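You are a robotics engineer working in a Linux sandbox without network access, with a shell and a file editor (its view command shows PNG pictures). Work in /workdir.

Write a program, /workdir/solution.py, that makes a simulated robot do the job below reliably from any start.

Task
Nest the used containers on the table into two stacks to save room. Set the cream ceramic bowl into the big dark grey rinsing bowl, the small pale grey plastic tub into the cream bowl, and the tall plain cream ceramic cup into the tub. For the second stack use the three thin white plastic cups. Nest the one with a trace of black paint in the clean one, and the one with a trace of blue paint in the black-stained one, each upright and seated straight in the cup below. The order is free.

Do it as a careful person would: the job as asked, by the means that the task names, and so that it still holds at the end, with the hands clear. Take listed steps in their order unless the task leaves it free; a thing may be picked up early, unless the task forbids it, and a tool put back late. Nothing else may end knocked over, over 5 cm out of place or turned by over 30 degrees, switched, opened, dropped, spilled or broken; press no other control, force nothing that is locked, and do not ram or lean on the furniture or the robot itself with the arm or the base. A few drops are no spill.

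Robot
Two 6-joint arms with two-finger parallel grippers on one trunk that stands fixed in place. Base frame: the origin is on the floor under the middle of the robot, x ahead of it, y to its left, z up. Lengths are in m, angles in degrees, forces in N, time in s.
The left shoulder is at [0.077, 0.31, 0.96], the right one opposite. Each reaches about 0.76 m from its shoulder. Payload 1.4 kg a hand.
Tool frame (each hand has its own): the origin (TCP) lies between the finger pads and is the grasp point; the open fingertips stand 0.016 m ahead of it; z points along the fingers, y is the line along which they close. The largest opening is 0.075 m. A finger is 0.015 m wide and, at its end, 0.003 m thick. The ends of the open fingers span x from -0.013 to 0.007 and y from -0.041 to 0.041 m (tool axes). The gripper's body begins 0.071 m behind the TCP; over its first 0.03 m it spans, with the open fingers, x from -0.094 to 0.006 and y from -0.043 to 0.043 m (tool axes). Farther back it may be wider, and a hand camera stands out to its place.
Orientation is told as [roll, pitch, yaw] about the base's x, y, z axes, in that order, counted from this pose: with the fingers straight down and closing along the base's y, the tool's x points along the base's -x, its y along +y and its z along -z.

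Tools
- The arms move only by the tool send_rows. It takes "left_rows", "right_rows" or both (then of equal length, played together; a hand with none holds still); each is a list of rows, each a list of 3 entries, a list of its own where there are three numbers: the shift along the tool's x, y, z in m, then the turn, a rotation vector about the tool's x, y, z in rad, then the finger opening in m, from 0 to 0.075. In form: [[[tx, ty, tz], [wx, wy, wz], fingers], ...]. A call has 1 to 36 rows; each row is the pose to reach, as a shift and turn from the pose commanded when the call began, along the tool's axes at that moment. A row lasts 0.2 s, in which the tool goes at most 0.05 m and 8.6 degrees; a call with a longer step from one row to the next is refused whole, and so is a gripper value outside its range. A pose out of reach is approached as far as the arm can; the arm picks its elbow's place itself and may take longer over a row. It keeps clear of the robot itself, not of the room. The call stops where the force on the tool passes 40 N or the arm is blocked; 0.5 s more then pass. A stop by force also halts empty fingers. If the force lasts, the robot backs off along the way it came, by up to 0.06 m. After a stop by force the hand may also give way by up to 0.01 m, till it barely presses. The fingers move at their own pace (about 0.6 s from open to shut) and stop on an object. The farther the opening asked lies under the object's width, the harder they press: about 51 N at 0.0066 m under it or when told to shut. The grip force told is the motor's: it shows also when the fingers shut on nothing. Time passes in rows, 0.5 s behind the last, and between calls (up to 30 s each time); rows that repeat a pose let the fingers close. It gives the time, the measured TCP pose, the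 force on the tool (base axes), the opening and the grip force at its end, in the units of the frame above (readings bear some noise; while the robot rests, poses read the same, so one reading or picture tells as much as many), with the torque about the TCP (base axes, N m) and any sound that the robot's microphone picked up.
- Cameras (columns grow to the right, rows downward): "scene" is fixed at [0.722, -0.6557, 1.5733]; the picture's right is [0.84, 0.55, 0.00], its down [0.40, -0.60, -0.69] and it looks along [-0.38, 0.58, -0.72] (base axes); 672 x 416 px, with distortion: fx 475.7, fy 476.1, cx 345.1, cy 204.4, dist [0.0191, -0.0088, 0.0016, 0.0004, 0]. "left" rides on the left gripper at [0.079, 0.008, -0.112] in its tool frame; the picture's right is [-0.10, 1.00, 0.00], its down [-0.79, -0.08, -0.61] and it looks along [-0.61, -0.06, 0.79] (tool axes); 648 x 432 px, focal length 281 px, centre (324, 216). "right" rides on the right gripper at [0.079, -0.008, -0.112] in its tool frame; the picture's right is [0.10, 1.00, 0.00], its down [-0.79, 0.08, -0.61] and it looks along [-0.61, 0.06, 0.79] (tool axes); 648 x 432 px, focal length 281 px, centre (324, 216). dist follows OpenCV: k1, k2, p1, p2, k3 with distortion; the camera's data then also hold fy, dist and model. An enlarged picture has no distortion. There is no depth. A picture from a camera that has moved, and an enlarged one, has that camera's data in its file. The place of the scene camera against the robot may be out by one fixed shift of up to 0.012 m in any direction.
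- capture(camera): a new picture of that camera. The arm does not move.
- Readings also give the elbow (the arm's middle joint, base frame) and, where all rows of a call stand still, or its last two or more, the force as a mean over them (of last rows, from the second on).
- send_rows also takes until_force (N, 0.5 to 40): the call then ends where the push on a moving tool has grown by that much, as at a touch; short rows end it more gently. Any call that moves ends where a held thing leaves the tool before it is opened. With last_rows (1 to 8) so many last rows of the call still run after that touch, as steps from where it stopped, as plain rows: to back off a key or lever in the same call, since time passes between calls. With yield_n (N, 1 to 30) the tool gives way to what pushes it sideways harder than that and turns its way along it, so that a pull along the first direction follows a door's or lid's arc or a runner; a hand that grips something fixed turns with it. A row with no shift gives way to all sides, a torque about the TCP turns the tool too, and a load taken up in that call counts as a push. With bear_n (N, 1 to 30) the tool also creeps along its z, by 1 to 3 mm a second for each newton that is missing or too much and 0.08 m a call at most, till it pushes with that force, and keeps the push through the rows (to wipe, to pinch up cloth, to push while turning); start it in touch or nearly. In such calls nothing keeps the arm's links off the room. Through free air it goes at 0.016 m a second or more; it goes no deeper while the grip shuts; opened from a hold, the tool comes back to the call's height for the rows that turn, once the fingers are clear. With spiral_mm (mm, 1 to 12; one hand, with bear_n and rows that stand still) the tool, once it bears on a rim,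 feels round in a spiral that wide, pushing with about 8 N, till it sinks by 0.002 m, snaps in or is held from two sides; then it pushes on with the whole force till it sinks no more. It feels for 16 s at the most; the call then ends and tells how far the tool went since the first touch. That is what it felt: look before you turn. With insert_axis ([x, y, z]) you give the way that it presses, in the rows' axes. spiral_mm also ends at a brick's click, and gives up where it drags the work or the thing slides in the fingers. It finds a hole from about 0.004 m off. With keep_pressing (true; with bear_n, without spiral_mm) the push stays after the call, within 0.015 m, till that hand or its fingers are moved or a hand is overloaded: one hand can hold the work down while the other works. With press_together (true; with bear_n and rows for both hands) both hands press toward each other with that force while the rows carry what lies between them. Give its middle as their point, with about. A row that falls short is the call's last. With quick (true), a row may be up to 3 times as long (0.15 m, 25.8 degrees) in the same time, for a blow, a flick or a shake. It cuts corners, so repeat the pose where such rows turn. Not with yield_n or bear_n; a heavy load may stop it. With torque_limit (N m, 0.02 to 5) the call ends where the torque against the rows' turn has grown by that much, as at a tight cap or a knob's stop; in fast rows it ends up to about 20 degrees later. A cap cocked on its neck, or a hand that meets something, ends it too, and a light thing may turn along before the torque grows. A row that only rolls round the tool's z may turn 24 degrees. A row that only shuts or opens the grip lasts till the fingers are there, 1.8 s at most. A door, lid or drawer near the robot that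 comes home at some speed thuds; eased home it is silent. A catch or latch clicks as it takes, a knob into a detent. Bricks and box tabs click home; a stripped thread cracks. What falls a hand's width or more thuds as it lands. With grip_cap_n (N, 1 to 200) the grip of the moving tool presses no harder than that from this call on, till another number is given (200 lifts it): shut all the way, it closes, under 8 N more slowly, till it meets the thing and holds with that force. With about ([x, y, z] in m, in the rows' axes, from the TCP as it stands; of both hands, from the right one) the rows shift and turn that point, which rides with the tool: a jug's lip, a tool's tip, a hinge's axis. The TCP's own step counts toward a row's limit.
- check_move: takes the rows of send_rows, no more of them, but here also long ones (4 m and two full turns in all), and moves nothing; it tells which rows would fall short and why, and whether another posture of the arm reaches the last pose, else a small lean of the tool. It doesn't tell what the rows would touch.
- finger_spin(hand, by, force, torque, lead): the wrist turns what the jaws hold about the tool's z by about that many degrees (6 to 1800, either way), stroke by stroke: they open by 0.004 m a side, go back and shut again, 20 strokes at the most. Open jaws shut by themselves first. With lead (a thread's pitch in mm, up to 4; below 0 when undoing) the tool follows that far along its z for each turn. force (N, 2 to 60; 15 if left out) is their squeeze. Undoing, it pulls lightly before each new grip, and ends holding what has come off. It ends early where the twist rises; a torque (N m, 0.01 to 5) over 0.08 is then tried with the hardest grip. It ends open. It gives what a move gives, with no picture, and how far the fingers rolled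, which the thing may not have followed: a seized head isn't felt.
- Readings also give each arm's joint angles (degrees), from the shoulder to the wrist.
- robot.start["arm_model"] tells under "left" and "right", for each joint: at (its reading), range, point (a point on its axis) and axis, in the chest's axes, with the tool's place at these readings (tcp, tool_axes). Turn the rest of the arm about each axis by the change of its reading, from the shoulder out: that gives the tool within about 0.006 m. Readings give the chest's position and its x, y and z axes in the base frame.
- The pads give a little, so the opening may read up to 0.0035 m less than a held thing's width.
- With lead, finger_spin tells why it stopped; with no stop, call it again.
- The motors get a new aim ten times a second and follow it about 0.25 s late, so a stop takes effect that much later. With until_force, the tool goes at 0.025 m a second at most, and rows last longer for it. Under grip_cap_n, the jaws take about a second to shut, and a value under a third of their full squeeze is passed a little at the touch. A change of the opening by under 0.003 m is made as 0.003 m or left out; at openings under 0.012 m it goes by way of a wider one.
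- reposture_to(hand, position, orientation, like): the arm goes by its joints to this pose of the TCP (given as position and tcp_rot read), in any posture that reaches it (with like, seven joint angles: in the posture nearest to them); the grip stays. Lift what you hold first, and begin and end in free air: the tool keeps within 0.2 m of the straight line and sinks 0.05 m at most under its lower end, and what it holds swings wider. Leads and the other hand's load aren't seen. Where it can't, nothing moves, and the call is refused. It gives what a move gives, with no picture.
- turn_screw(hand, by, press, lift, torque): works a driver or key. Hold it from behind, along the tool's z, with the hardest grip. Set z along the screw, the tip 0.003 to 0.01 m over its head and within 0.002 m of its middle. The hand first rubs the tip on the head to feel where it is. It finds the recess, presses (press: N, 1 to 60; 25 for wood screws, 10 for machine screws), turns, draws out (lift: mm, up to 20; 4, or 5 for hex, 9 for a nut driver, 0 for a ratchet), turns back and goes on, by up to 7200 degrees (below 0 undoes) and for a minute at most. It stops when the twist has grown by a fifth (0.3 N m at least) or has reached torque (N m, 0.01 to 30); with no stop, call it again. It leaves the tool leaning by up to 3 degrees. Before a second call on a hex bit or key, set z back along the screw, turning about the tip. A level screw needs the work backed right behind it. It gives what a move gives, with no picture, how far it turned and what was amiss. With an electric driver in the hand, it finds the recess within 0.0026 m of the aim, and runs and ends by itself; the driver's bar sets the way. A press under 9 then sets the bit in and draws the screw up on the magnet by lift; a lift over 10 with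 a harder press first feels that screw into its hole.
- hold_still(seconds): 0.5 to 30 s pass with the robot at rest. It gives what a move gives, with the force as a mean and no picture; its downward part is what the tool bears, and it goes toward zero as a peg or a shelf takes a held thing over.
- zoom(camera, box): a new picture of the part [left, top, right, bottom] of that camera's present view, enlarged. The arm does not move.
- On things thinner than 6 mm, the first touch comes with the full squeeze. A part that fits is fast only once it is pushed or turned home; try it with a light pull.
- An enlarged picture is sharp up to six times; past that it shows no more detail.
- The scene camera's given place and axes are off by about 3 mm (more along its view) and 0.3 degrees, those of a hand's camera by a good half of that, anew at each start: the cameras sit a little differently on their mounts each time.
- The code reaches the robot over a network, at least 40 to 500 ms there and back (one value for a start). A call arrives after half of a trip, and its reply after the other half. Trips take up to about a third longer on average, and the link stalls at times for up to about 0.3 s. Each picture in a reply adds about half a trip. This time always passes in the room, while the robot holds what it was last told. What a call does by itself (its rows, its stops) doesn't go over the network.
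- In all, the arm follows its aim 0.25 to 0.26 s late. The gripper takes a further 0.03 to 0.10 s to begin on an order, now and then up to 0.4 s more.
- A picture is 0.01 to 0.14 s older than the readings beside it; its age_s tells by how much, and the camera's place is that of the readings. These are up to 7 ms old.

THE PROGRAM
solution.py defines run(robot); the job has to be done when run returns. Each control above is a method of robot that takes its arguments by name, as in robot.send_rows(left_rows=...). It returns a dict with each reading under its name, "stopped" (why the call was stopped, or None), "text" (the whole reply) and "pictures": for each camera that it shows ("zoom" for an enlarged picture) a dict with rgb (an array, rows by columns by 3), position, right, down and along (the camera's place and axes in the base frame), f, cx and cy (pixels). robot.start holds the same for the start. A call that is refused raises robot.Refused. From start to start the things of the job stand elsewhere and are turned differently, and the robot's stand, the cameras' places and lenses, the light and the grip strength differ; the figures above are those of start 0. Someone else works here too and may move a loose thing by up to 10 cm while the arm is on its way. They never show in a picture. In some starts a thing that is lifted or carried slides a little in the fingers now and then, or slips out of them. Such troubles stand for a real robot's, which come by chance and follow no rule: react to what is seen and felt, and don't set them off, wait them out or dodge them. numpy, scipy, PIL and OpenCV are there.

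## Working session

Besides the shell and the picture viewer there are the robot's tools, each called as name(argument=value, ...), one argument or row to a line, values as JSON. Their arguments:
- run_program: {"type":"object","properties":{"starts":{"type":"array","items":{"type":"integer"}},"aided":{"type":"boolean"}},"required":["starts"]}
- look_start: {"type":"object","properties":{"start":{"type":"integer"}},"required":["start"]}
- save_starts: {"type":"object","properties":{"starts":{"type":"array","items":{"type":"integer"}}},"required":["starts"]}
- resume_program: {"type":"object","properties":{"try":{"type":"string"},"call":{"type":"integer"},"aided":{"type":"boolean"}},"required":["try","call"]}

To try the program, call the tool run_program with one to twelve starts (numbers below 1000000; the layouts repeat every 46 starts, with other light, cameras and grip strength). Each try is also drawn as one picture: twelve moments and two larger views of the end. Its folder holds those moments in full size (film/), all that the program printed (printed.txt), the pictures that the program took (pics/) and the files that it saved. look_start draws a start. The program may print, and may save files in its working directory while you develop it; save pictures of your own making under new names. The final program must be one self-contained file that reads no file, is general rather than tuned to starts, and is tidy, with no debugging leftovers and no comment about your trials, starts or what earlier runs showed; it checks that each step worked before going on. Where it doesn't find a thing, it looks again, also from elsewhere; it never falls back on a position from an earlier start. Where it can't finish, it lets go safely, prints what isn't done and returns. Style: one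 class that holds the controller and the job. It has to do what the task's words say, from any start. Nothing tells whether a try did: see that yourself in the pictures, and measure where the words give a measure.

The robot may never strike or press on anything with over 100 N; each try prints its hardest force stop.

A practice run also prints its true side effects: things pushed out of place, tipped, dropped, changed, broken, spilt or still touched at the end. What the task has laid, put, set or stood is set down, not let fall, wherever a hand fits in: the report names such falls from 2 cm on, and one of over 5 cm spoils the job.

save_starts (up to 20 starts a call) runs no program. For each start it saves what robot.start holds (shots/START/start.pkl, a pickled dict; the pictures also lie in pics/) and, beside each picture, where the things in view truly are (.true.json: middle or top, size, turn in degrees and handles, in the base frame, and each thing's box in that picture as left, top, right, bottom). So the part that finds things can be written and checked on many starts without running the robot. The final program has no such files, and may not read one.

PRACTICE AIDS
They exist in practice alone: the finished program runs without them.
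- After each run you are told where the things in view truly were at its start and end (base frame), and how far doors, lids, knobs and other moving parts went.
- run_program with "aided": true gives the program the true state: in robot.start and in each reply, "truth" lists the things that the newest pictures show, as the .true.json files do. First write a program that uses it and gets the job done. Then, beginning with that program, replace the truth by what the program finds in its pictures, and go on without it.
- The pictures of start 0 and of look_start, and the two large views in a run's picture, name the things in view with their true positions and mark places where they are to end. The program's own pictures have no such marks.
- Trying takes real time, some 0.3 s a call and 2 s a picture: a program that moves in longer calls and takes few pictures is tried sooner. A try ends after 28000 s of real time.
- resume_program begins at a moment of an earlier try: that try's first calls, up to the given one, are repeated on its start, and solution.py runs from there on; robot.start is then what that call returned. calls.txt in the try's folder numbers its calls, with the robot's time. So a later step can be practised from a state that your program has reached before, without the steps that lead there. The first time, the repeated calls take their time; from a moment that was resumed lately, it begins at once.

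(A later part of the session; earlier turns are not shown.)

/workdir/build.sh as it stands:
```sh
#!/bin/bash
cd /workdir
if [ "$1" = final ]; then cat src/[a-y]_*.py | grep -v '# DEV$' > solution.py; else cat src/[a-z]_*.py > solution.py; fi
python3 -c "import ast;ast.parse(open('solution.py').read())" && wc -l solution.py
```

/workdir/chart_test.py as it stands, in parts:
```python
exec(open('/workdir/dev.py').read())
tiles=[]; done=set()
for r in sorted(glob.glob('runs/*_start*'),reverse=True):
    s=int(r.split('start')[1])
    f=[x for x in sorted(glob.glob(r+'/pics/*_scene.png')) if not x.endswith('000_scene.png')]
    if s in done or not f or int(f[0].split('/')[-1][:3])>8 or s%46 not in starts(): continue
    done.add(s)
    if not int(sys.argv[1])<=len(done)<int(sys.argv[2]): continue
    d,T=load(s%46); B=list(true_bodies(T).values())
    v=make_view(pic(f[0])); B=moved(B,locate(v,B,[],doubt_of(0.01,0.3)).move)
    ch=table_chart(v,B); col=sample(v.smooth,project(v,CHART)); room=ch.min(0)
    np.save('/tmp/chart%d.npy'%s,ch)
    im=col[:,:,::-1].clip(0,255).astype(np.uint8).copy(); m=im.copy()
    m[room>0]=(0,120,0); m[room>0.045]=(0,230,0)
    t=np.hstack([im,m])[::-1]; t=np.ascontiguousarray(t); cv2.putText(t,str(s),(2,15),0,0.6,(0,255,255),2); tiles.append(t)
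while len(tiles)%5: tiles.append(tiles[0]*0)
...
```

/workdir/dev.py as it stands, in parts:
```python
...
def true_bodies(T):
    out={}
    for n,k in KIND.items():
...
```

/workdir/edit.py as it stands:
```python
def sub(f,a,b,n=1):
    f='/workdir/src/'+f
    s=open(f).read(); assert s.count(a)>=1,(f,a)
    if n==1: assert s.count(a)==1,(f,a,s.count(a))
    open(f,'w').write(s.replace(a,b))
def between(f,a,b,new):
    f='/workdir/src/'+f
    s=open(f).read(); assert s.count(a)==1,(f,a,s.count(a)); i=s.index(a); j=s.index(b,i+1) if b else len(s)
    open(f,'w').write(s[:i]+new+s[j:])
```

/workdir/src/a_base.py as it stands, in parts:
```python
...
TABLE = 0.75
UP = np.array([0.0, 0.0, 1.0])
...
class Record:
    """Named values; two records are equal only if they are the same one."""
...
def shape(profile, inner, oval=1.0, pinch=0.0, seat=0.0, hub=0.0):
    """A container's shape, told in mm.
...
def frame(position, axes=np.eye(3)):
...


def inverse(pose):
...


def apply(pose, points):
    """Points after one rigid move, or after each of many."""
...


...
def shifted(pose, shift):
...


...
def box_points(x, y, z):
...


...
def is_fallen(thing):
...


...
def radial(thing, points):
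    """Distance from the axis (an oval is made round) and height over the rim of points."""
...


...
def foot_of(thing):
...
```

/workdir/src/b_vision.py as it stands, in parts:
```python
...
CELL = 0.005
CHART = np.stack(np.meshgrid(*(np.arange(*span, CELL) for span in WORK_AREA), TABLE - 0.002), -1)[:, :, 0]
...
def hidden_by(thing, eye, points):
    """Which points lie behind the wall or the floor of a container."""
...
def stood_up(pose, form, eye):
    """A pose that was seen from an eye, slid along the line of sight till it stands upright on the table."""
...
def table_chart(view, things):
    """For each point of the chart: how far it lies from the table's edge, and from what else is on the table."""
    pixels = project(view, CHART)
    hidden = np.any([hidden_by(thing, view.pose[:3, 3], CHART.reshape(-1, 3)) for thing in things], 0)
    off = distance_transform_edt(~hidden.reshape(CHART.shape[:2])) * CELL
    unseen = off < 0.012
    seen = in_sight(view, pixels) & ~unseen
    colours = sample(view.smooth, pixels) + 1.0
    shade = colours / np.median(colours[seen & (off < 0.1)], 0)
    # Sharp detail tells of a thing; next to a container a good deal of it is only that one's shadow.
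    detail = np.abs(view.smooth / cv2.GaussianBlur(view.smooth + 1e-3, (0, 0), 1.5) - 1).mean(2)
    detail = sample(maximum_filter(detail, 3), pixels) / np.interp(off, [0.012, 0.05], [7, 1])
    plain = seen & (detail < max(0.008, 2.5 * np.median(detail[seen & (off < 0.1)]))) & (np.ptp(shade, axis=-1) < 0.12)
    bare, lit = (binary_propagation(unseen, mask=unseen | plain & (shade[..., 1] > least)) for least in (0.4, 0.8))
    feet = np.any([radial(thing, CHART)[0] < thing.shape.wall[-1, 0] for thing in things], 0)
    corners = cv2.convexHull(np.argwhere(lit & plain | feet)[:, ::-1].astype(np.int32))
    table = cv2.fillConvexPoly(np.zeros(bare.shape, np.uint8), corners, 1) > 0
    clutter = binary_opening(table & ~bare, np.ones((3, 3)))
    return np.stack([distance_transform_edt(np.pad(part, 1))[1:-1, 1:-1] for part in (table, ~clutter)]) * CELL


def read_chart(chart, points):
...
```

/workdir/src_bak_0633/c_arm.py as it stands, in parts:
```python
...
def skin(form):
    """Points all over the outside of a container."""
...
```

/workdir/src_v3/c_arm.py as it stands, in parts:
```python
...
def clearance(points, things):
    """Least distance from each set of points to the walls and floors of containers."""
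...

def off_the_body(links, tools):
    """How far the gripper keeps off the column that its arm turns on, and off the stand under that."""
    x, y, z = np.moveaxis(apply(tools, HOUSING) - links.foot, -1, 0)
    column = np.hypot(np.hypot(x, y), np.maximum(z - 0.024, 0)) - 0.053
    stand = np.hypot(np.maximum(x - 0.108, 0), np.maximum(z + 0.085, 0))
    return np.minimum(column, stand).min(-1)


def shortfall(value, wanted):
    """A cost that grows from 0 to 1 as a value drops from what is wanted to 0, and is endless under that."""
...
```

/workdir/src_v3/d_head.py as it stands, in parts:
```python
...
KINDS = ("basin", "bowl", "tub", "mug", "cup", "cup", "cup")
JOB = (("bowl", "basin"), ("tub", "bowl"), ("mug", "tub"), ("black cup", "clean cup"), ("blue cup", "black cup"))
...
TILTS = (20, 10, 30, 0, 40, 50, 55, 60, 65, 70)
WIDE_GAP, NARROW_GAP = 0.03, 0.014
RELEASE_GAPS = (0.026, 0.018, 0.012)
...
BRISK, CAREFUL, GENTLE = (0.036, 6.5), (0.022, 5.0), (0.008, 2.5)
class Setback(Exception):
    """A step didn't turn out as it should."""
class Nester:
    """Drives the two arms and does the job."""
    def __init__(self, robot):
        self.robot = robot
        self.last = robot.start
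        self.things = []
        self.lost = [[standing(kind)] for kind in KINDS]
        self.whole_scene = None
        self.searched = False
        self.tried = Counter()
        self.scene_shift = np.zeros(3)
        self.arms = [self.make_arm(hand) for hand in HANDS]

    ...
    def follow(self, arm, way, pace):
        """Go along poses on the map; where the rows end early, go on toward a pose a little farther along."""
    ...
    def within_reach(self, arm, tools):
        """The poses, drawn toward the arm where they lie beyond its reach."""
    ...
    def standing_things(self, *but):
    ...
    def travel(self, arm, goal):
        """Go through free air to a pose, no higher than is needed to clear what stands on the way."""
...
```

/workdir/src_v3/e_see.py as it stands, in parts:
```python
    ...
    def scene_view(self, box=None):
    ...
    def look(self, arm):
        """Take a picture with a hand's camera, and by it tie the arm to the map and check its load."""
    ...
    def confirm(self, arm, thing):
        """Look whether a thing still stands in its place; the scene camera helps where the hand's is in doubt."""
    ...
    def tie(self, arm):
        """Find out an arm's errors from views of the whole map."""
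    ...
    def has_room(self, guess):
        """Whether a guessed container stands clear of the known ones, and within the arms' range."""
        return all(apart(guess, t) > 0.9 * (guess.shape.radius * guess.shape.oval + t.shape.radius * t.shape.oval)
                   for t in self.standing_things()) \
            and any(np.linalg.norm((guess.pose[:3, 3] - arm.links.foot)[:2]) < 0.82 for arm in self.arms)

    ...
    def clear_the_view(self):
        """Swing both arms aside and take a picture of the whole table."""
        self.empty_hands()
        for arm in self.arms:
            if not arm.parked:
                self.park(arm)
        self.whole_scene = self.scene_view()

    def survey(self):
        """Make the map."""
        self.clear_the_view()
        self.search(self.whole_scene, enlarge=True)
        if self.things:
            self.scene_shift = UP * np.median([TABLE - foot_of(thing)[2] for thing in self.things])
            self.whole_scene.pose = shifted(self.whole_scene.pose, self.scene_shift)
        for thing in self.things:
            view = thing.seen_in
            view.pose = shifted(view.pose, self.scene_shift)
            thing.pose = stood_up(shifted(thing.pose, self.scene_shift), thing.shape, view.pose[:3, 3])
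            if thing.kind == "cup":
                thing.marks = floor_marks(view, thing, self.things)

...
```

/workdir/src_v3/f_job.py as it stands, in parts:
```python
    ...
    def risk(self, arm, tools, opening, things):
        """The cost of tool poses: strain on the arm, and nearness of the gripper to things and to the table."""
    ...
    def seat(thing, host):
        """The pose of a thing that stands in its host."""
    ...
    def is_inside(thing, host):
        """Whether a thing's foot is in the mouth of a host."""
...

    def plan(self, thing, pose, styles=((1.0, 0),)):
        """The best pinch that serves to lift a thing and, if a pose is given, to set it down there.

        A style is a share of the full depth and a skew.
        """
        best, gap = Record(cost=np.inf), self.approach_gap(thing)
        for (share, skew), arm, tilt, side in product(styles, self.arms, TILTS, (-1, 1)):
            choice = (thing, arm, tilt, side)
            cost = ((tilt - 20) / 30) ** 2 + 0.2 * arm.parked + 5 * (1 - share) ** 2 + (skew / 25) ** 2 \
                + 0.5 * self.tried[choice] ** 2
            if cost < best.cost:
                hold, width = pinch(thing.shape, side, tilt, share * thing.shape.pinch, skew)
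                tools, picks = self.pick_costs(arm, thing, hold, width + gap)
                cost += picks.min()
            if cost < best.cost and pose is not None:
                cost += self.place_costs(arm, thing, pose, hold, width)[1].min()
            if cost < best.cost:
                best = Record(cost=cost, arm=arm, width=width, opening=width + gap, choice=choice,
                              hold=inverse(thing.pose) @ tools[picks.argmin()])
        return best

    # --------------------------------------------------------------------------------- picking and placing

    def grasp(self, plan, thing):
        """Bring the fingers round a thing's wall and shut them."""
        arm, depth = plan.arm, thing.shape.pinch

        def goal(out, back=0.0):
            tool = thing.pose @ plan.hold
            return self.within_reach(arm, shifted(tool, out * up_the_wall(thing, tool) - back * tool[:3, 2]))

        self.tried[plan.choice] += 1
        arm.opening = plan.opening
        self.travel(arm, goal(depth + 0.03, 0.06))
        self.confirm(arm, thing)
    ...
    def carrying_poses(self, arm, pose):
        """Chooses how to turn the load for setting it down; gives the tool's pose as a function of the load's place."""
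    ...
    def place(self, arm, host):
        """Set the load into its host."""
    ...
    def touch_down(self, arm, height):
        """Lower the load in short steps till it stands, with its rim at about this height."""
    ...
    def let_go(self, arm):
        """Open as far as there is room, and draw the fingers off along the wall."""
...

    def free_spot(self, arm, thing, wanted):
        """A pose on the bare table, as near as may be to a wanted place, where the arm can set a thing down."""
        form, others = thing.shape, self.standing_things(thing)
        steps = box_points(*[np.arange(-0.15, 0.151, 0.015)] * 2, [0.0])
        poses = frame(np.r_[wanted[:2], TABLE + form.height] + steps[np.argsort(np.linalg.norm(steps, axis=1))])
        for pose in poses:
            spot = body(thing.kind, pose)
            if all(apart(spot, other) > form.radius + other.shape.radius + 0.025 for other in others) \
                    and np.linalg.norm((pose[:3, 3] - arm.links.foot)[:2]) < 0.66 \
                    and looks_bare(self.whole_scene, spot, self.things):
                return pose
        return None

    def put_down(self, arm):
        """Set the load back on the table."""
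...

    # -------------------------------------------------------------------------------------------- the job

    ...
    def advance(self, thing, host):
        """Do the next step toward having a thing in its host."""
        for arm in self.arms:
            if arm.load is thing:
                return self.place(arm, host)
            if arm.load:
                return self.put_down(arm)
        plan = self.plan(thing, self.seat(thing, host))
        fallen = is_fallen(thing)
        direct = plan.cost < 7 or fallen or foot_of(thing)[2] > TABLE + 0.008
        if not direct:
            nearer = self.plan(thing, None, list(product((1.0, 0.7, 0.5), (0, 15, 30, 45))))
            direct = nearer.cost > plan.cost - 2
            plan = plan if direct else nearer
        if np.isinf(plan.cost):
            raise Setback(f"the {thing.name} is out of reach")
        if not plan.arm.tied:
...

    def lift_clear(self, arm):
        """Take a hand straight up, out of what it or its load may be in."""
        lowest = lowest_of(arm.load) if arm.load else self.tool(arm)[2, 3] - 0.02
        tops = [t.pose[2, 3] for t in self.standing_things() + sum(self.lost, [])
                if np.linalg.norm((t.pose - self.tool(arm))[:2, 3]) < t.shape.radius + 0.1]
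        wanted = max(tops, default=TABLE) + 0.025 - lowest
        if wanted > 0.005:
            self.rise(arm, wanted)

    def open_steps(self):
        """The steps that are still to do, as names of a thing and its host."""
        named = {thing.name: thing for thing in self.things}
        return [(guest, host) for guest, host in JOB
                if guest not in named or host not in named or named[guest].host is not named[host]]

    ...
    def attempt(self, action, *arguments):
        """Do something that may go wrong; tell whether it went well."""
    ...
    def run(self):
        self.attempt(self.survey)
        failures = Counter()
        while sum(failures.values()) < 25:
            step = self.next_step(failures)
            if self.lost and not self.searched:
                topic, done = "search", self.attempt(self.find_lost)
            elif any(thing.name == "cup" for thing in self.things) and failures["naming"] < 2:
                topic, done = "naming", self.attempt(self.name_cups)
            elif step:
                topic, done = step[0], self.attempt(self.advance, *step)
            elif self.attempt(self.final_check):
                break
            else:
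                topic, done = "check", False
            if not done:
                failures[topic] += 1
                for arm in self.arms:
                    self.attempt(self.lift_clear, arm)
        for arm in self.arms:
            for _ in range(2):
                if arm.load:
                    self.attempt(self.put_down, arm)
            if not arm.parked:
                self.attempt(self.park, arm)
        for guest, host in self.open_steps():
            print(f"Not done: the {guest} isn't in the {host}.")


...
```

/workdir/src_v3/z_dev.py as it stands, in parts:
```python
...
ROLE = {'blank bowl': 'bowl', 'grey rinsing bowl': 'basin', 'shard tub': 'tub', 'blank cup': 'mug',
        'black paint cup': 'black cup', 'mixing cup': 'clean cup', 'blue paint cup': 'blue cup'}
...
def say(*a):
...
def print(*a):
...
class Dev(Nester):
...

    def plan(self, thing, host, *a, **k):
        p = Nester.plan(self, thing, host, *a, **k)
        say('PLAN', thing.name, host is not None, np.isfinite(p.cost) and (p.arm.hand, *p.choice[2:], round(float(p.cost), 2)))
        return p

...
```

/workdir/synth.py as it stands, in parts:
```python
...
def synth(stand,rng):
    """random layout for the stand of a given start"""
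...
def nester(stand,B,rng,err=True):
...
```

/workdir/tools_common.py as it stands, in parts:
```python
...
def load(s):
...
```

```bash
cd /workdir; cat > /tmp/ed2.py <<'EOF'
from edit import *
sub('b_vision.py','''    hidden = np.any([hidden_by(thing, view.pose[:3, 3], CHART.reshape(-1, 3)) for thing in things], 0)
    off = distance_transform_edt(~hidden.reshape(CHART.shape[:2])) * CELL
''','''    feet = np.any([np.linalg.norm((CHART - foot_of(t))[..., :2], axis=-1) < t.shape.wall[-1, 0] * t.shape.oval
                   for t in things], 0)
    hidden = np.any([hidden_by(thing, view.pose[:3, 3], CHART.reshape(-1, 3)) for thing in things], 0)
    off = distance_transform_edt(~(feet | hidden.reshape(feet.shape))) * CELL
''')
sub('b_vision.py','''    feet = np.any([radial(thing, CHART)[0] < thing.shape.wall[-1, 0] for thing in things], 0)
''','')
sub('d_head.py','''WIDE_GAP, NARROW_GAP''','''# Grips as a share of the full depth and a skew: the firm one carries a thing, the others only serve to drag it.
FIRM_GRIP, ANY_GRIP = [(1.0, 0)], list(product((1.0, 0.7, 0.5), (0, 15, 30, 45)))
# How far from an arm's foot a thing is handy, and up to where a plastic cup can be nested in it.
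HANDY_REACH, NESTING_REACH = 0.6, 0.68
WIDE_GAP, NARROW_GAP''')
sub('d_head.py','''        self.whole_scene = None
        self.searched = False
        self.tried = Counter()
''','''        self.job = JOB
        self.whole_scene = None
        self.chart = None
        self.searched = False
        self.tried = Counter()
        self.stopovers = Counter()
''')
sub('c_arm.py','''def off_the_body(''','''def reach_to(links, poses):
    return np.linalg.norm(poses[..., :2, 3] - links.foot[:2], axis=-1)


def off_the_body(''')
sub('e_see.py','''any(np.linalg.norm((guess.pose[:3, 3] - arm.links.foot)[:2]) < 0.82 for arm in self.arms)''','''any(reach_to(arm.links, guess.pose) < 0.82 for arm in self.arms)''')
sub('e_see.py','''        self.whole_scene = self.scene_view()
''','''        self.whole_scene, self.chart = self.scene_view(), None
''')
sub('f_job.py','''    def plan(self, thing, pose, styles=((1.0, 0),)):
        """The best pinch that serves to lift a thing and, if a pose is given, to set it down there.

        A style is a share of the full depth and a skew.
        """
''','''    def plan(self, thing, pose, grips=FIRM_GRIP):
        """The best pinch that serves to lift a thing and, if a pose is given, to set it down there."""
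''')
sub('f_job.py',"product(styles, self.arms","product(grips, self.arms")
sub('f_job.py','''                best = Record(cost=cost, arm=arm, width=width, opening=width + gap, choice=choice,
                              hold=inverse(thing.pose) @ tools[picks.argmin()])
        return best
''','''                best = Record(cost=cost, arm=arm, thing=thing, width=width, opening=width + gap, choice=choice,
                              hold=inverse(thing.pose) @ tools[picks.argmin()], spot=None, drags=False)
        return best

    def plan_from(self, thing, start, pose):
        """The plan that would hold if a thing stood elsewhere."""
        kept, thing.pose = thing.pose, start
        plan = self.plan(thing, pose)
        thing.pose = kept
        return plan

    def free_spots(self, thing, place, farthest, arms):
        """Poses on the table, round a place, in which a thing can stand, and how ill each suits it and the arms."""
        form = thing.shape
        steps = box_points(*[np.linspace(-farthest, farthest, 37)] * 2, [0.0])
        places, lengths = np.r_[place[:2], TABLE + form.height] + steps, np.linalg.norm(steps, axis=1)
        edge, clutter = read_chart(self.chart, places)
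        costs = 5 * lengths + 4 * shortfall(edge - form.wall[-1, 0] - 0.01, 0.03) \\
            + 12 * shortfall(clutter, form.radius + 0.025) \\
            + sum(25 * np.maximum(reach_to(arm.links, frame(places)) - HANDY_REACH, 0) for arm in arms)
        for other in self.standing_things(thing):
            gaps = (radial(other, places)[0] - other.shape.radius) * other.shape.oval - form.radius
            costs += 4 * shortfall(gaps - 0.008, 0.03)
        keep = np.isfinite(costs) & (lengths <= farthest)
        return frame(places[keep]), costs[keep]

    @staticmethod
    def best_spots(poses, costs, spacing, count):
        """The cheapest of some poses that lie well apart, each with its cost."""
        chosen = []
        for k in np.argsort(costs)[:np.isfinite(costs).sum()]:
            if len(chosen) < count and all(np.linalg.norm(poses[k] - pose) > spacing for pose, _ in chosen):
                chosen.append((poses[k], costs[k]))
        return chosen

    def drag_plans(self, thing, farthest, arms=()):
        """Plans that draw a thing to other spots, just over the table; the most promising come first."""
        plan, others = self.plan(thing, None, ANY_GRIP), self.standing_things(thing)
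        if np.isinf(plan.cost):
            return []
        poses, costs = self.free_spots(thing, thing.pose[:3, 3], farthest, {plan.arm, *arms})
        for share in (0.25, 0.5, 0.75, 1.0):
            passed = shifted(thing.pose, share * (poses - thing.pose)[:, :3, 3] * [1, 1, 0])
            costs += 0.25 * self.risk(plan.arm, passed @ plan.hold, plan.opening, others) \\
                + shortfall(clearance(apply(passed, skin(thing.shape)), others) - 0.005, 0.02) \\
                + 3 * shortfall(read_chart(self.chart, passed[:, :3, 3])[1], thing.shape.radius + 0.01)
        return [Record(**{**vars(plan), "spot": pose, "fuss": cost, "drags": True})
                for pose, cost in self.best_spots(poses, costs, 0.03, 6)]

    def carry_plans(self, thing, arm):
        """Plans that carry a thing to other spots on the table, which an arm can reach."""
        first = self.plan(thing, None)
        if np.isinf(first.cost):
            return []
        spots = self.best_spots(*self.free_spots(thing, thing.pose[:3, 3], 0.55, {first.arm, arm}), 0.06, 12)
        return [Record(**{**vars(self.plan(thing, pose)), "spot": pose, "fuss": cost + 1}) for pose, cost in spots]

    def plan_step(self, thing, host):
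        """The plan for the next grip: to nest a thing, or first to bring it or its host to a handier spot."""
        reach = min(reach_to(arm.links, host.pose) for arm in self.arms)
        if host.kind == "cup" and not host.host and reach > NESTING_REACH + 0.015 * self.stopovers[host]:
            for plan in self.drag_plans(host, 0.04):
                return plan
        goal = self.seat(thing, host)
        best = direct = self.plan(thing, goal)
        if direct.cost < 7 or is_fallen(thing) or foot_of(thing)[2] > TABLE + 0.008 or self.stopovers[thing] > 3:
            return direct
        last, least = self.plan_from(thing, goal, None), np.inf
        if np.isinf(last.cost):
            return direct
        for plan in self.drag_plans(thing, 0.125, [last.arm]) + self.carry_plans(thing, last.arm):
            # A drag is of use even if the thing has to be handed over to the other arm after it.
            onward = min(self.plan_from(thing, plan.spot, goal).cost, 12 if plan.drags else np.inf)
            cost = plan.cost + plan.fuss + onward
            if max(plan.cost, onward) < direct.cost - 2 and cost < least:
                best, least = plan, cost
        return best

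    def effort(self, job):
        """Roughly how hard the steps of the job are in this order."""
        named, total = {thing.name: thing for thing in self.things}, 0.0
        poses = [thing.pose for thing in self.things]
        for guest, host in job:
            thing, goal = named[guest], self.seat(named[guest], named[host])
            cost = self.plan(thing, goal).cost
            if cost > 8:
                last = self.plan_from(thing, goal, None)
                nearest = min(self.arms, key=lambda arm: reach_to(arm.links, thing.pose))
                cost = min(cost, 30 if np.isinf(last.cost) else 8 + last.cost + 3 * (last.arm is not nearest))
            thing.pose, total = goal, total + cost
        for thing, pose in zip(self.things, poses):
            thing.pose = pose
        return total

    def choose_order(self):
        """Nest the plastic cups first if the other stack would stand in the way of that."""
        if len(self.standing_things()) == len(KINDS) and len(self.open_steps()) == len(JOB):
            cups_first = JOB[3:] + JOB[:3]
            self.job = cups_first if self.effort(cups_first) < self.effort(JOB) - 2 else JOB
''')
sub('f_job.py','''    def grasp(self, plan, thing):
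        """Bring the fingers round a thing's wall and shut them."""
        arm, depth = plan.arm, thing.shape.pinch
''','''    def grasp(self, plan):
        """Bring the fingers round a thing's wall and shut them."""
        arm, thing, depth = plan.arm, plan.thing, plan.thing.shape.pinch
''')
between('f_job.py','    def free_spot(self, arm','    # -------------------------------------------------------------------------------------------- the job','''    def put_down(self, arm, pose=None):
        """Set the load on the table: in a given pose, or else near where it was taken from."""
        thing = arm.load
        if pose is None:
            poses, costs = self.free_spots(thing, arm.origin[:3, 3], 0.15, [arm])
            pose = poses[costs.argmin()] if len(poses) else stood_up(arm.origin, thing.shape, arm.origin[:3, 3] + UP)
        tool_for = self.carrying_poses(arm, pose) or (lambda place: shifted(self.tool(arm), place - thing.pose[:3, 3]))
        self.travel(arm, self.within_reach(arm, tool_for(pose[:3, 3] + 0.04 * UP)))
        self.look(arm)
        for rise in (0.02, 0.008):
            self.follow(arm, [self.within_reach(arm, tool_for(pose[:3, 3] + rise * UP))], GENTLE)
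        self.leave_standing(arm)

    def drag(self, arm, pose):
        """Draw the load to a pose, just over the table, and leave it there."""
        tool, way = self.tool(arm), (pose - arm.load.pose)[:3, 3] * [1, 1, 0]
        self.follow(arm, [shifted(tool, share * way + 0.008 * UP) for share in (0.2, 1.0)], GENTLE)
        self.leave_standing(arm)

    def leave_standing(self, arm):
        thing = arm.load
        self.touch_down(arm, TABLE + thing.shape.height)
        self.let_go(arm)
        thing.pose = stood_up(thing.pose, thing.shape, thing.pose[:3, 3] + UP)
        self.confirm(arm, thing)

''')
between('f_job.py','''        plan = self.plan(thing, self.seat(thing, host))
        fallen''','''    def lift_clear(''','''        if self.chart is None:
            self.chart = table_chart(self.whole_scene, self.things)
        plan = self.plan_step(thing, host)
        if np.isinf(plan.cost):
            raise Setback(f"the {thing.name} can't be taken to the {host.name}: no arm reaches")
        if not plan.arm.tied:
            return self.tie(plan.arm)
        fallen = is_fallen(thing)
        self.grasp(plan)
        self.stopovers[plan.thing] += plan.spot is not None
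        if plan.drags:
            return self.drag(plan.arm, plan.spot)
        inside = self.is_inside(thing, host)
        # A plastic cup may be wedged in its host and take it along, so it is only eased.
        eased = inside and thing.kind == "cup" and not fallen
        self.rise(plan.arm, 0.015 if eased else 0.035)
        if (inside or fallen) and not eased:
            self.lift_clear(plan.arm)
        self.look(plan.arm)
        return None if plan.spot is None else self.put_down(plan.arm, plan.spot)

''')
sub('f_job.py',"for guest, host in JOB\n","for guest, host in self.job\n")
sub('f_job.py','''self.attempt(self.name_cups)
''','''self.attempt(self.name_cups)
                if done:
                    self.choose_order()
''')
between('z_dev.py','    def plan(self, thing, host','    def survey(','''    def plan_step(self, thing, host):
        t0 = time.process_time()
        p = Nester.plan_step(self, thing, host)
        say('PLAN', thing.name, np.isfinite(p.cost) and (p.thing.name, p.arm.hand, *p.choice[2:], round(float(p.cost), 2), 'drag' if p.drags else 'carry', p.thing.pose[:2, 3] * 1000, p.spot is not None and p.spot[:2, 3] * 1000), 'cpu %.1f' % (time.process_time() - t0))
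        return p

    def effort(self, job):
        e = Nester.effort(self, job)
        say('EFFORT', job[0][0], round(float(e), 1))
        return e

''')
EOF
python3 /tmp/ed2.py && ./build.sh
cat > synth_run.py <<'EOF'
exec(open('/workdir/synth.py').read())
stand=int(sys.argv[1]); chart=np.load('/tmp/chart%d.npy'%int(sys.argv[4] if len(sys.argv)>4 else stand))
for seed in range(int(sys.argv[2]),int(sys.argv[3])):
    rng=np.random.default_rng(seed)
    B=synth(stand,rng) if seed else {ROLE[k]:v for k,v in true_bodies(load(stand)[1]).items()}
    for k in B: B[k].name=k
    n=nester(stand,B,rng,seed>0); n.chart=chart; t0=time.time()
    n.choose_order(); out=[]; t1=time.time()-t0; worst=0
    for g,h in n.job:
        for _ in range(8):
            t=time.time(); p=n.plan_step(B[g],B[h]); worst=max(worst,time.time()-t)
            if np.isinf(p.cost): out.append('%s:FAIL@%s>%s'%(g[:4],B[g].pose[:2,3].round(2),B[h].pose[:2,3].round(2))); break
            if p.spot is None: out.append('%s:%s%.1f'%(g[:4],p.arm.hand[0],p.cost)); break
            out.append('[%s %s %s%.1f+%.1f %s>%s]'%(p.thing.name[:4],'drag' if p.drags else 'CARRY',p.arm.hand[0],p.cost,p.fuss,p.thing.pose[:2,3].round(2),p.spot[:2,3].round(2)))
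            p.thing.pose=p.spot; n.stopovers[p.thing]+=1
        B[g].pose=n.seat(B[g],B[h]); B[g].host=B[h]
    print(seed,' '.join(out),'t %.0f %.0f'%(t1,worst),flush=True)
EOF
python3 chart_test.py 1 21
(python3 synth_run.py 31 0 10 > /tmp/s1.txt &  python3 synth_run.py 31 10 20 > /tmp/s2.txt; wait); cat /tmp/s1.txt /tmp/s2.txt
```

```text
1963 solution.py
0 [blac drag r6.2+2.6 [ 0.79 -0.27]>[ 0.68 -0.26]] blac:r2.0 blue:r5.2 bowl:r1.6 tub:l0.5 mug:l1.9 t 4 7
1 bowl:r1.4 tub:l0.9 mug:l1.8 [clea drag r7.0+6.9 [ 0.74 -0.08]>[ 0.73 -0.08]] [clea drag r7.3+7.4 [ 0.73 -0.08]>[ 0.73 -0.08]] blac:r7.1 [blue drag r6.9+2.7 [ 0.8 -0.3]>[ 0.68 -0.26]] blue:r9.4 t 5 16
2 bowl:r1.6 tub:l0.9 mug:l2.1 [clea drag r4.2+2.7 [ 0.76 -0.13]>[ 0.72 -0.15]] blac:r3.4 [blue drag r10.2+4.7 [ 0.81 -0.23]>[ 0.69 -0.26]] blue:r2.8 t 5 8
3 bowl:r1.6 tub:l0.5 mug:l1.7 [clea drag r3.1+1.7 [ 0.69 -0.04]>[ 0.67 -0.07]] blac:r1.4 [blue drag r7.0+2.6 [ 0.79 -0.21]>[ 0.67 -0.21]] blue:r1.4 t 4 8
4 bowl:r1.8 tub:l0.6 mug:l3.2 [clea drag r10.4+8.5 [ 0.76 -0.05]>[ 0.74 -0.07]] [clea drag r6.9+5.1 [ 0.74 -0.07]>[ 0.71 -0.08]] blac:r2.8 blue:r6.2 t 5 5
5 bowl:r1.5 tub:l0.7 mug:l4.2 [clea drag r7.3+4.8 [ 0.73 -0.11]>[ 0.69 -0.13]] blac:r1.6 [blue drag r5.5+2.4 [ 0.78 -0.22]>[ 0.67 -0.24]] blue:r1.6 t 5 19
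6 bowl:l1.6 tub:l0.9 mug:l4.9 [clea drag r4.2+2.7 [ 0.72 -0.1 ]>[ 0.71 -0.14]] blac:r1.6 [blue drag r9.5+4.6 [ 0.81 -0.26]>[ 0.68 -0.26]] blue:r2.2 t 5 8
7 bowl:r1.6 tub:l0.7 mug:l3.1 blac:r3.7 [blue drag r10.4+4.7 [ 0.8  -0.28]>[ 0.68 -0.26]] blue:r3.3 t 4 8
8 bowl:r1.4 tub:l0.5 mug:l2.2 [clea drag r7.3+6.4 [ 0.76 -0.08]>[ 0.75 -0.08]] [clea drag r5.6+5.9 [ 0.75 -0.08]>[ 0.74 -0.08]] [clea drag r5.2+5.5 [ 0.74 -0.08]>[ 0.73 -0.09]] blac:r5.5 [blue drag r6.8+2.5 [ 0.79 -0.18]>[ 0.67 -0.21]] blue:r6.0 t 5 8
9 bowl:r1.6 tub:l0.6 mug:l3.0 [clea drag r11.3+10.6 [ 0.76 -0.07]>[ 0.76 -0.07]] [clea drag r10.7+9.8 [ 0.76 -0.07]>[ 0.75 -0.07]] [clea drag r10.0+9.4 [ 0.75 -0.07]>[ 0.75 -0.07]] [blac drag r0.2+0.8 [ 0.6  -0.22]>[ 0.62 -0.22]] [blac drag r0.3+0.1 [ 0.62 -0.22]>[ 0.64 -0.22]] [blac drag r0.3+0.0 [ 0.64 -0.22]>[ 0.64 -0.22]] [blac drag r0.3+0.0 [ 0.64 -0.22]>[ 0.64 -0.22]] blac:FAIL@[ 0.64 -0.22]>[ 0.75 -0.07] [blue drag r6.0+2.7 [ 0.79 -0.31]>[ 0.68 -0.26]] [blue drag r0.6+0.2 [ 0.68 -0.26]>[ 0.66 -0.24]] [blue drag r0.5+0.1 [ 0.66 -0.24]>[ 0.65 -0.23]] [blue drag r0.4+0.0 [ 0.65 -0.23]>[ 0.65 -0.23]] blue:FAIL@[ 0.65 -0.23]>[ 0.75 -0.07] t 5 15
10 bowl:r1.7 tub:l0.4 mug:l2.0 blac:r1.5 blue:r5.5 t 4 0
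11 bowl:r1.6 tub:l0.4 mug:l2.2 [clea drag r3.6+2.4 [ 0.74 -0.07]>[ 0.7  -0.09]] blac:r2.1 blue:r6.3 t 5 3
12 bowl:r1.6 tub:l0.4 mug:l1.4 [clea drag r5.3+4.3 [ 0.76 -0.1 ]>[ 0.72 -0.12]] blac:r2.9 blue:r6.6 t 5 4
13 bowl:r1.7 tub:l0.7 mug:l2.0 [clea drag r6.5+3.8 [ 0.76 -0.11]>[ 0.74 -0.14]] blac:r3.6 [blue drag r9.4+4.6 [ 0.81 -0.25]>[ 0.68 -0.25]] blue:r4.8 t 5 8
14 bowl:r1.6 tub:l0.5 mug:l2.8 [clea drag r2.4+1.6 [ 0.72 -0.11]>[ 0.68 -0.12]] blac:r1.2 [blue drag r13.9+5.1 [ 0.79 -0.17]>[ 0.69 -0.23]] blue:r1.4 t 4 8
15 bowl:l1.8 tub:l0.9 [mug drag l5.9+6.5 [0.8  0.17]>[0.68 0.14]] mug:l1.3 blac:FAIL@[ 0.63 -0.18]>[ 0.77 -0.09] blue:FAIL@[ 0.8 -0.2]>[ 0.77 -0.09] t 6 7
16 bowl:r1.6 tub:l0.6 mug:l1.7 [clea drag r2.8+1.9 [ 0.7  -0.05]>[ 0.68 -0.09]] blac:r1.3 [blue drag r7.7+2.2 [ 0.8  -0.21]>[ 0.67 -0.21]] blue:r1.5 t 4 8
17 bowl:r1.9 tub:l0.5 mug:l1.7 blac:r1.2 [blue drag r7.7+2.3 [ 0.8  -0.24]>[ 0.68 -0.26]] blue:r1.2 t 4 7
18 bowl:l1.6 tub:l0.5 mug:l1.8 [clea drag r2.8+2.3 [ 0.7  -0.08]>[ 0.7  -0.12]] blac:r1.7 [blue drag r6.7+2.3 [ 0.8  -0.28]>[ 0.68 -0.26]] blue:r2.3 t 4 8
19 bowl:r1.5 tub:l0.9 mug:l1.7 blac:r3.4 [blue drag r7.8+2.1 [ 0.79 -0.28]>[ 0.67 -0.25]] blue:r3.7 t 5 8
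```

```bash
cd /workdir; cat > /tmp/ed3.py <<'EOF'
from edit import *
sub('f_job.py','''        for share in (0.25, 0.5, 0.75, 1.0):
            passed = shifted(thing.pose, share * (poses - thing.pose)[:, :3, 3] * [1, 1, 0])
''','''        ways = (poses - thing.pose)[:, :3, 3] * [1, 1, 0]
        costs[np.linalg.norm(ways, axis=1) < 0.025] = np.inf
        for share in (0.25, 0.5, 0.75, 1.0):
            passed = shifted(thing.pose, share * ways)
''')
sub('f_job.py','''            # A drag is of use even if the thing has to be handed over to the other arm after it.
            onward = min(self.plan_from(thing, plan.spot, goal).cost, 12 if plan.drags else np.inf)
''','''            # A drag out of an awkward place is of use even if another stopover has to follow it.
            onward = min(self.plan_from(thing, plan.spot, goal).cost, 12 if plan.drags and plan.cost > 3 else np.inf)
''')
EOF
python3 /tmp/ed3.py; ./build.sh; python3 chart_test.py 1 71; ls /tmp/chart*.npy | wc -l
cat > real_run.sh <<'EOF'
for s in "$@"; do c=""; for k in $s $((s+46)) $((s+92)) $((s+138)); do [ -z "$c" ] && [ -f /tmp/chart$k.npy ] && c=$k; done; [ -n "$c" ] && { echo -n "$s: "; python3 synth_run.py $s 0 1 $c; }; done
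EOF
(bash real_run.sh $(seq 0 17) > /tmp/s1.txt & bash real_run.sh $(seq 18 34) > /tmp/s2.txt; wait); cat /tmp/s1.txt /tmp/s2.txt
```

```text
1965 solution.py
70
0: 0 bowl:l1.4 tub:l0.4 mug:r1.9 blac:r0.2 blue:r0.2 t 3 0
1: 0 bowl:l1.4 tub:l0.4 mug:r2.1 blac:r0.2 blue:r0.2 t 3 0
2: 0 bowl:l1.5 tub:l0.4 mug:r1.7 blac:r0.2 blue:r0.2 t 3 0
3: 0 bowl:l1.5 tub:l0.4 mug:r1.4 blac:r0.2 blue:r0.3 t 2 0
4: 0 bowl:l1.6 tub:l0.4 mug:r0.8 blac:r0.2 blue:r0.2 t 3 0
5: 0 bowl:l1.4 tub:l0.4 mug:r3.7 blac:r0.2 blue:r0.2 t 3 0
6: 0 bowl:l1.5 [tub drag l5.3+2.6 [0.76 0.16]>[0.7  0.26]] tub:l1.0 mug:r1.4 blac:r0.2 blue:r0.3 t 3 13
7: 0 bowl:l1.4 tub:l0.4 mug:r5.0 blac:r0.2 blue:r0.2 t 3 0
8: 0 bowl:l2.0 [tub drag l5.1+2.2 [0.76 0.16]>[0.67 0.23]] tub:l0.7 mug:r1.3 blac:r0.2 blue:l0.2 t 3 13
9: 0 bowl:l1.4 tub:l0.4 mug:r2.7 blac:r0.3 blue:r0.3 t 3 0
10: 0 bowl:l1.4 tub:l0.5 mug:r3.9 blac:r0.2 blue:r0.2 t 2 0
11: 0 bowl:r1.8 tub:r0.4 mug:r1.5 blac:r0.3 blue:r0.2 t 3 0
12: 0 bowl:l1.4 tub:l0.4 mug:r2.6 blac:r0.2 blue:r0.2 t 2 0
13: 0 bowl:l1.4 tub:l0.4 mug:r2.7 blac:r0.2 blue:r0.2 t 2 0
14: 0 bowl:l1.4 tub:l0.5 mug:r3.8 blac:r0.6 blue:r0.7 t 3 0
15: 0 bowl:l1.4 tub:l0.5 mug:r1.4 blac:r0.2 blue:r0.2 t 2 0
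16: 0 bowl:l1.4 tub:l0.4 mug:r0.8 blac:r0.2 blue:r0.2 t 2 0
17: 0 bowl:l1.8 tub:l0.9 mug:r1.7 blac:r0.2 blue:r0.2 t 3 0
18: 0 bowl:l1.4 tub:l0.4 mug:r1.4 blac:r0.2 blue:r0.2 t 3 0
19: 0 bowl:l1.5 tub:l0.5 mug:r2.9 blac:r0.2 blue:r0.2 t 3 0
20: 0 bowl:l1.4 tub:l0.5 mug:r1.5 blac:r0.2 blue:r0.2 t 3 0
21: 0 bowl:l1.4 tub:l0.5 mug:r0.9 blac:r0.2 blue:r0.2 t 3 0
22: 0 bowl:l1.4 tub:l0.5 mug:r5.1 blac:r0.3 blue:r0.4 t 3 0
23: 0 bowl:l1.4 tub:l0.5 mug:r2.3 blac:r0.2 blue:r0.2 t 2 0
24: 0 bowl:l1.9 [tub drag l5.1+2.7 [0.76 0.16]>[0.71 0.27]] tub:l1.2 mug:r1.4 blac:r0.2 blue:r0.4 t 3 13
25: 0 bowl:l1.6 tub:l0.4 mug:r1.8 blac:r0.3 blue:r0.2 t 2 0
26: 0 bowl:l1.4 tub:l0.4 mug:r0.4 blac:r0.2 blue:r0.2 t 3 0
27: 0 bowl:l1.4 tub:l0.4 mug:r1.9 blac:r0.2 blue:r0.2 t 3 0
28: 0 bowl:r1.7 tub:l0.5 mug:l4.5 blac:r1.5 [blue drag r9.5+2.4 [ 0.81 -0.28]>[ 0.68 -0.28]] blue:r1.9 t 4 7
29: 0 bowl:l1.4 tub:l0.4 mug:l4.6 blac:r0.2 blue:r0.2 t 2 0
30: 0 bowl:r1.6 tub:l0.5 mug:l4.0 blac:r0.7 [blue drag r8.7+2.7 [ 0.79 -0.16]>[ 0.68 -0.22]] blue:r0.7 t 4 6
31: 0 [blac drag r6.2+2.6 [ 0.79 -0.27]>[ 0.68 -0.26]] blac:r2.0 blue:r5.2 bowl:r1.6 tub:l0.5 mug:l1.9 t 3 6
32: 0 bowl:r1.4 tub:l0.5 mug:r2.8 blac:r0.2 blue:r0.2 t 3 0
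33: 0 bowl:r1.4 tub:l0.4 mug:r1.9 blac:r0.3 blue:r0.2 t 3 0
34: 0 bowl:l1.5 tub:l0.4 mug:r1.7 blac:r0.2 blue:r0.2 t 3 0
```

run_program(
  starts=[31,24,28,30,8],
  aided=true,
)

```text
start 31: the program ran to its end; ended at 569 s after 382 calls; force stops 0; side effects: none; picture: runs/039_start31/film.png
truly, at the start (base frame, m): blank bowl middle [0.279, 0.136, 0.778], turned -120.0 degrees; grey rinsing bowl middle [0.494, -0.07, 0.782], turned -57.0 degrees; shard tub middle [0.481, 0.198, 0.78], turned -45.0 degrees; blank cup middle [0.727, 0.161, 0.795], turned 5.0 degrees; black paint cup middle [0.794, -0.269, 0.778], turned 102.0 degrees; mixing cup middle [0.663, -0.004, 0.778], turned 38.0 degrees; blue paint cup middle [0.742, -0.105, 0.778], turned 164.0 degrees; kitchen scale tare button middle [0.565, 0.238, 0.769], slid to -0.0 (shut 0.0, open 0.002); rubber stamp middle [0.346, 0.46, 0.789], turned -45.0 degrees; kitchen scale middle [0.58, 0.339, 0.759], turned -41.0 degrees; wooden stirring stick middle [0.629, 0.219, 0.754], turned 45.0 degrees
truly, at the end (base frame, m): blank bowl middle [0.494, -0.069, 0.789], turned -128.0 degrees; grey rinsing bowl middle [0.494, -0.07, 0.782], turned -57.0 degrees; shard tub middle [0.493, -0.067, 0.806], turned -65.0 degrees; blank cup middle [0.492, -0.067, 0.825], turned -18.0 degrees; black paint cup middle [0.623, 0.015, 0.809], turned 93.0 degrees; mixing cup middle [0.624, 0.016, 0.778], turned 42.0 degrees; blue paint cup middle [0.622, 0.015, 0.841], turned 163.0 degrees; rubber stamp middle [0.346, 0.46, 0.789], turned -45.0 degrees; order ticket middle [0.431, 0.544, 0.751], its own corners [[0.356, 0.528, 0.75], [0.423, 0.468, 0.75], [0.507, 0.561, 0.75], [0.44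, 0.621, 0.75]], 100% lying open
truly, parts that move: kitchen scale tare button slides from 0 (shut) to 2 (open) mm: -0 at the start, -0 to -0 on the way, -0 at the end; lilac turntable turns from 0 (shut) to 360 (open) degrees: -0 at the start, -0 to -0 on the way, -0 at the end
  regain c42 ['cup'] [763. -95. 769.] lean 0 truth [0, 0, 0] 0
Setback: the tub is no longer where it was.
  at c291 t443
  regain c301 ['tub'] [428. 254. 775.] lean 0 truth [0.424, 0.244, 0.78] 0
END [('bowl', 0.5), ('black', 0.0), ('mug', 1.4), ('blue', 0.0), ('tub', 3.9)] truth [('bowl', 3), ('tub', 1), ('mug', 1), ('black', 1), ('blue', 2)]
END t568 calls 382 cpu 84

start 24: the program ran to its end; ended at 394 s after 287 calls; force stops 0; side effects: none; picture: runs/039_start24/film.png
truly, at the start (base frame, m): blank bowl middle [0.691, 0.388, 0.778], turned -43.0 degrees; grey rinsing bowl middle [0.544, 0.115, 0.782], turned 124.0 degrees; shard tub middle [0.764, 0.156, 0.78], turned -135.0 degrees; blank cup middle [0.56, -0.246, 0.795], turned -122.0 degrees; black paint cup middle [0.377, 0.002, 0.778], turned 136.0 degrees; mixing cup middle [0.412, -0.185, 0.778], turned 162.0 degrees; blue paint cup middle [0.278, -0.221, 0.778], turned -42.0 degrees; leopard spotted pot middle [0.396, -0.449, 0.845], turned -135.0 degrees
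truly, at the end (base frame, m): blank bowl middle [0.545, 0.112, 0.788], turned -77.0 degrees; grey rinsing bowl middle [0.542, 0.114, 0.782], turned 125.0 degrees; shard tub middle [0.545, 0.11, 0.805], turned -117.0 degrees; blank cup middle [0.544, 0.112, 0.824], turned -84.0 degrees; black paint cup middle [0.412, -0.185, 0.809], turned 107.0 degrees; mixing cup middle [0.413, -0.185, 0.778], turned 162.0 degrees; blue paint cup middle [0.412, -0.186, 0.842], turned -87.0 degrees; lid middle [0.29, -0.788, 0.893], turned -145.0 degrees; foam dabber middle [0.275, -0.622, 0.756], turned -29.0 degrees; water jug middle [0.163, -0.841, 0.822], turned -125.0 degrees; blank tile middle [0.071, -0.354, 0.754], turned -135.0 degrees; leopard spotted pot middle [0.396, -0.449, 0.845], turned -135.0 degrees; paint bottle middle [0.29, -0.788, 0.824], turned -145.0 degrees; lilac turntable middle [0.378, -0.454, 0.782], turned to -0.0 degrees (shut 0.0, open 360.0); blank plate middle [0.0, -0.792, 0.76], turned -135.0 degrees; banding wheel middle [0.378, -0.454, 0.761], turned -135.0 degrees
truly, parts that move: lilac turntable turns from 0 (shut) to 360 (open) degrees: -0 at the start, -0 to -0 on the way, -0 at the end; kitchen scale tare button slides from 0 (shut) to 2 (open) mm: -0 at the start, -0 to -0 on the way, -0 at the end
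END [('bowl', 0.9), ('tub', 4.1), ('black', 0.0), ('mug', 4.9), ('blue', 0.0)] truth [('bowl', 1), ('tub', 5), ('mug', 5), ('black', 1), ('blue', 1)]
END t393 calls 287 cpu 58

start 28: the program ran to its end; ended at 514 s after 382 calls; force stops 0; side effects: none; picture: runs/039_start28/film.png
truly, at the start (base frame, m): blank bowl middle [0.339, 0.113, 0.778], turned -116.0 degrees; grey rinsing bowl middle [0.512, -0.029, 0.782], turned -148.0 degrees; shard tub middle [0.481, 0.198, 0.78], turned -45.0 degrees; blank cup middle [0.777, 0.171, 0.795], turned -34.0 degrees; black paint cup middle [0.603, -0.235, 0.778], turned -69.0 degrees; mixing cup middle [0.699, -0.119, 0.778], turned -81.0 degrees; blue paint cup middle [0.808, -0.275, 0.778], turned -3.0 degrees; rubber stamp middle [0.346, 0.46, 0.789], turned -45.0 degrees; order ticket middle [0.431, 0.545, 0.751], its own corners [[0.356, 0.528, 0.75], [0.423, 0.468, 0.75], [0.506, 0.561, 0.75], [0.439, 0.621, 0.75]], 100% lying open; kitchen scale middle [0.58, 0.34, 0.759], turned -41.0 degrees; wire drying rack middle [0.58, 0.651, 0.761], turned -45.0 degrees
truly, at the end (base frame, m): blank bowl middle [0.511, -0.028, 0.785], turned 160.0 degrees; grey rinsing bowl middle [0.512, -0.028, 0.782], turned -148.0 degrees; shard tub middle [0.513, -0.029, 0.802], turned -67.0 degrees; blank cup middle [0.512, -0.028, 0.821], turned -75.0 degrees; black paint cup middle [0.703, -0.118, 0.809], turned -52.0 degrees; mixing cup middle [0.703, -0.118, 0.778], turned -80.0 degrees; blue paint cup middle [0.703, -0.118, 0.841], turned -23.0 degrees; rubber stamp middle [0.346, 0.46, 0.789], turned -45.0 degrees; order ticket middle [0.431, 0.545, 0.751], its own corners [[0.356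, 0.528, 0.75], [0.423, 0.468, 0.75], [0.506, 0.561, 0.75], [0.439, 0.621, 0.75]], 100% lying open
truly, parts that move: kitchen scale tare button slides from 0 (shut) to 2 (open) mm: -0 at the start, -0 to -0 on the way, -0 at the end; lilac turntable turns from 0 (shut) to 360 (open) degrees: -0 at the start, -0 to -0 on the way, -0 at the end
Setback: the tub is no longer where it was.
  at c70 t100
  regain c82 ['tub'] [506. 152. 781.] lean 0 truth [0.509, 0.149, 0.78] 0
Setback: the blue cup can't be set into the black cup as it is held.
  at c291 t408
Setback: the blue cup can't be set into the black cup as it is held.
  at c318 t440
END [('blue', 0.0), ('black', 0.0), ('bowl', 1.1), ('mug', 2.3), ('tub', 1.8)] truth [('bowl', 1), ('tub', 3), ('mug', 3), ('black', 1)]
END t513 calls 382 cpu 69

start 30: the program ran to its end; ended at 423 s after 291 calls; force stops 0; side effects: none; picture: runs/039_start30/film.png
truly, at the start (base frame, m): blank bowl middle [0.347, 0.098, 0.778], turned 144.0 degrees; grey rinsing bowl middle [0.539, 0.021, 0.782], turned -135.0 degrees; shard tub middle [0.481, 0.198, 0.78], turned -45.0 degrees; blank cup middle [0.764, 0.13, 0.795], turned 153.0 degrees; black paint cup middle [0.658, -0.255, 0.778], turned 129.0 degrees; mixing cup middle [0.632, -0.12, 0.778], turned -136.0 degrees; blue paint cup middle [0.79, -0.164, 0.778], turned -134.0 degrees; kitchen scale tare button middle [0.565, 0.239, 0.769], slid to -0.0 (shut 0.0, open 0.002); rubber stamp middle [0.346, 0.46, 0.789], turned -45.0 degrees; kitchen scale middle [0.58, 0.34, 0.759], turned -41.0 degrees; wooden stirring stick middle [0.629, 0.219, 0.754], turned 45.0 degrees
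truly, at the end (base frame, m): blank bowl middle [0.544, 0.017, 0.787], turned 76.0 degrees; grey rinsing bowl middle [0.544, 0.017, 0.782], turned -133.0 degrees; shard tub middle [0.547, 0.016, 0.805], turned -62.0 degrees; blank cup middle [0.547, 0.017, 0.823], turned 149.0 degrees; black paint cup middle [0.633, -0.122, 0.81], turned 137.0 degrees; mixing cup middle [0.633, -0.122, 0.778], turned -135.0 degrees; blue paint cup middle [0.633, -0.122, 0.842], turned -97.0 degrees; rubber stamp middle [0.346, 0.46, 0.789], turned -45.0 degrees; order ticket middle [0.431, 0.545, 0.751], its own corners [[0.356, 0.528, 0.75], [0.423, 0.468, 0.75], [0.506, 0.561, 0.75], [0.439, 0.621, 0.75]], 100% lying open
truly, parts that move: kitchen scale tare button slides from 0 (shut) to 2 (open) mm: -0 at the start, -0 to -0 on the way, -0 at the end; lilac turntable turns from 0 (shut) to 360 (open) degrees: -0 at the start, -0 to -0 on the way, -0 at the end
END [('mug', 4.5), ('tub', 1.9), ('bowl', 3.6), ('black', 0.0), ('blue', 0.0)] truth [('bowl', 2), ('tub', 4), ('mug', 4)]
END t422 calls 291 cpu 56

start 8: the program ran to its end; ended at 103 s after 61 calls; force stops 0; side effects: none; picture: runs/039_start8/film.png
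truly, at the start (base frame, m): blank bowl middle [0.7, 0.373, 0.778], turned 4.0 degrees; grey rinsing bowl middle [0.552, 0.103, 0.782], turned 128.0 degrees; shard tub middle [0.764, 0.156, 0.78], turned -135.0 degrees; blank cup middle [0.65, -0.131, 0.795], turned 54.0 degrees; black paint cup middle [0.368, 0.064, 0.778], turned 76.0 degrees; mixing cup middle [0.392, -0.069, 0.778], turned 173.0 degrees; blue paint cup middle [0.269, -0.163, 0.778], turned 19.0 degrees; blank tile middle [0.071, -0.354, 0.754], turned -135.0 degrees; leopard spotted pot middle [0.396, -0.449, 0.845], turned -135.0 degrees
truly, at the end (base frame, m): blank bowl middle [0.551, 0.104, 0.79], turned -35.0 degrees; grey rinsing bowl middle [0.552, 0.103, 0.782], turned 128.0 degrees; shard tub middle [0.764, 0.156, 0.78], turned -135.0 degrees; blank cup middle [0.65, -0.131, 0.795], turned 54.0 degrees; black paint cup middle [0.368, 0.064, 0.778], turned 76.0 degrees; mixing cup middle [0.392, -0.069, 0.778], turned 173.0 degrees; blue paint cup middle [0.269, -0.163, 0.778], turned 19.0 degrees; lid middle [0.29, -0.788, 0.893], turned -145.0 degrees; foam dabber middle [0.275, -0.622, 0.756], turned -29.0 degrees; water jug middle [0.163, -0.841, 0.822], turned -125.0 degrees; blank tile middle [0.071, -0.354, 0.754], turned -135.0 degrees; paint bottle middle [0.29, -0.788, 0.824], turned -145.0 degrees; kitchen scale tare button middle [0.804, 0.071, 0.769], slid to -0.0 (shut 0.0, open 0.002); leopard spotted pot middle [0.396, -0.449, 0.845], turned -135.0 degrees; blank plate middle [0.0, -0.792, 0.76], turned -135.0 degrees; wooden stirring stick middle [0.785, 0.007, 0.754], turned -45.0 degrees
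truly, parts that move: lilac turntable turns from 0 (shut) to 360 (open) degrees: -0 at the start, -0 to -0 on the way, -0 at the end; kitchen scale tare button slides from 0 (shut) to 2 (open) mm: -0 at the start, -0 to -0 on the way, -0 at the end
CRASH AttributeError: 'Record' object has no attribute 'drags'
END [('bowl', 0.4)] truth []
END t102 calls 61 cpu 28
```

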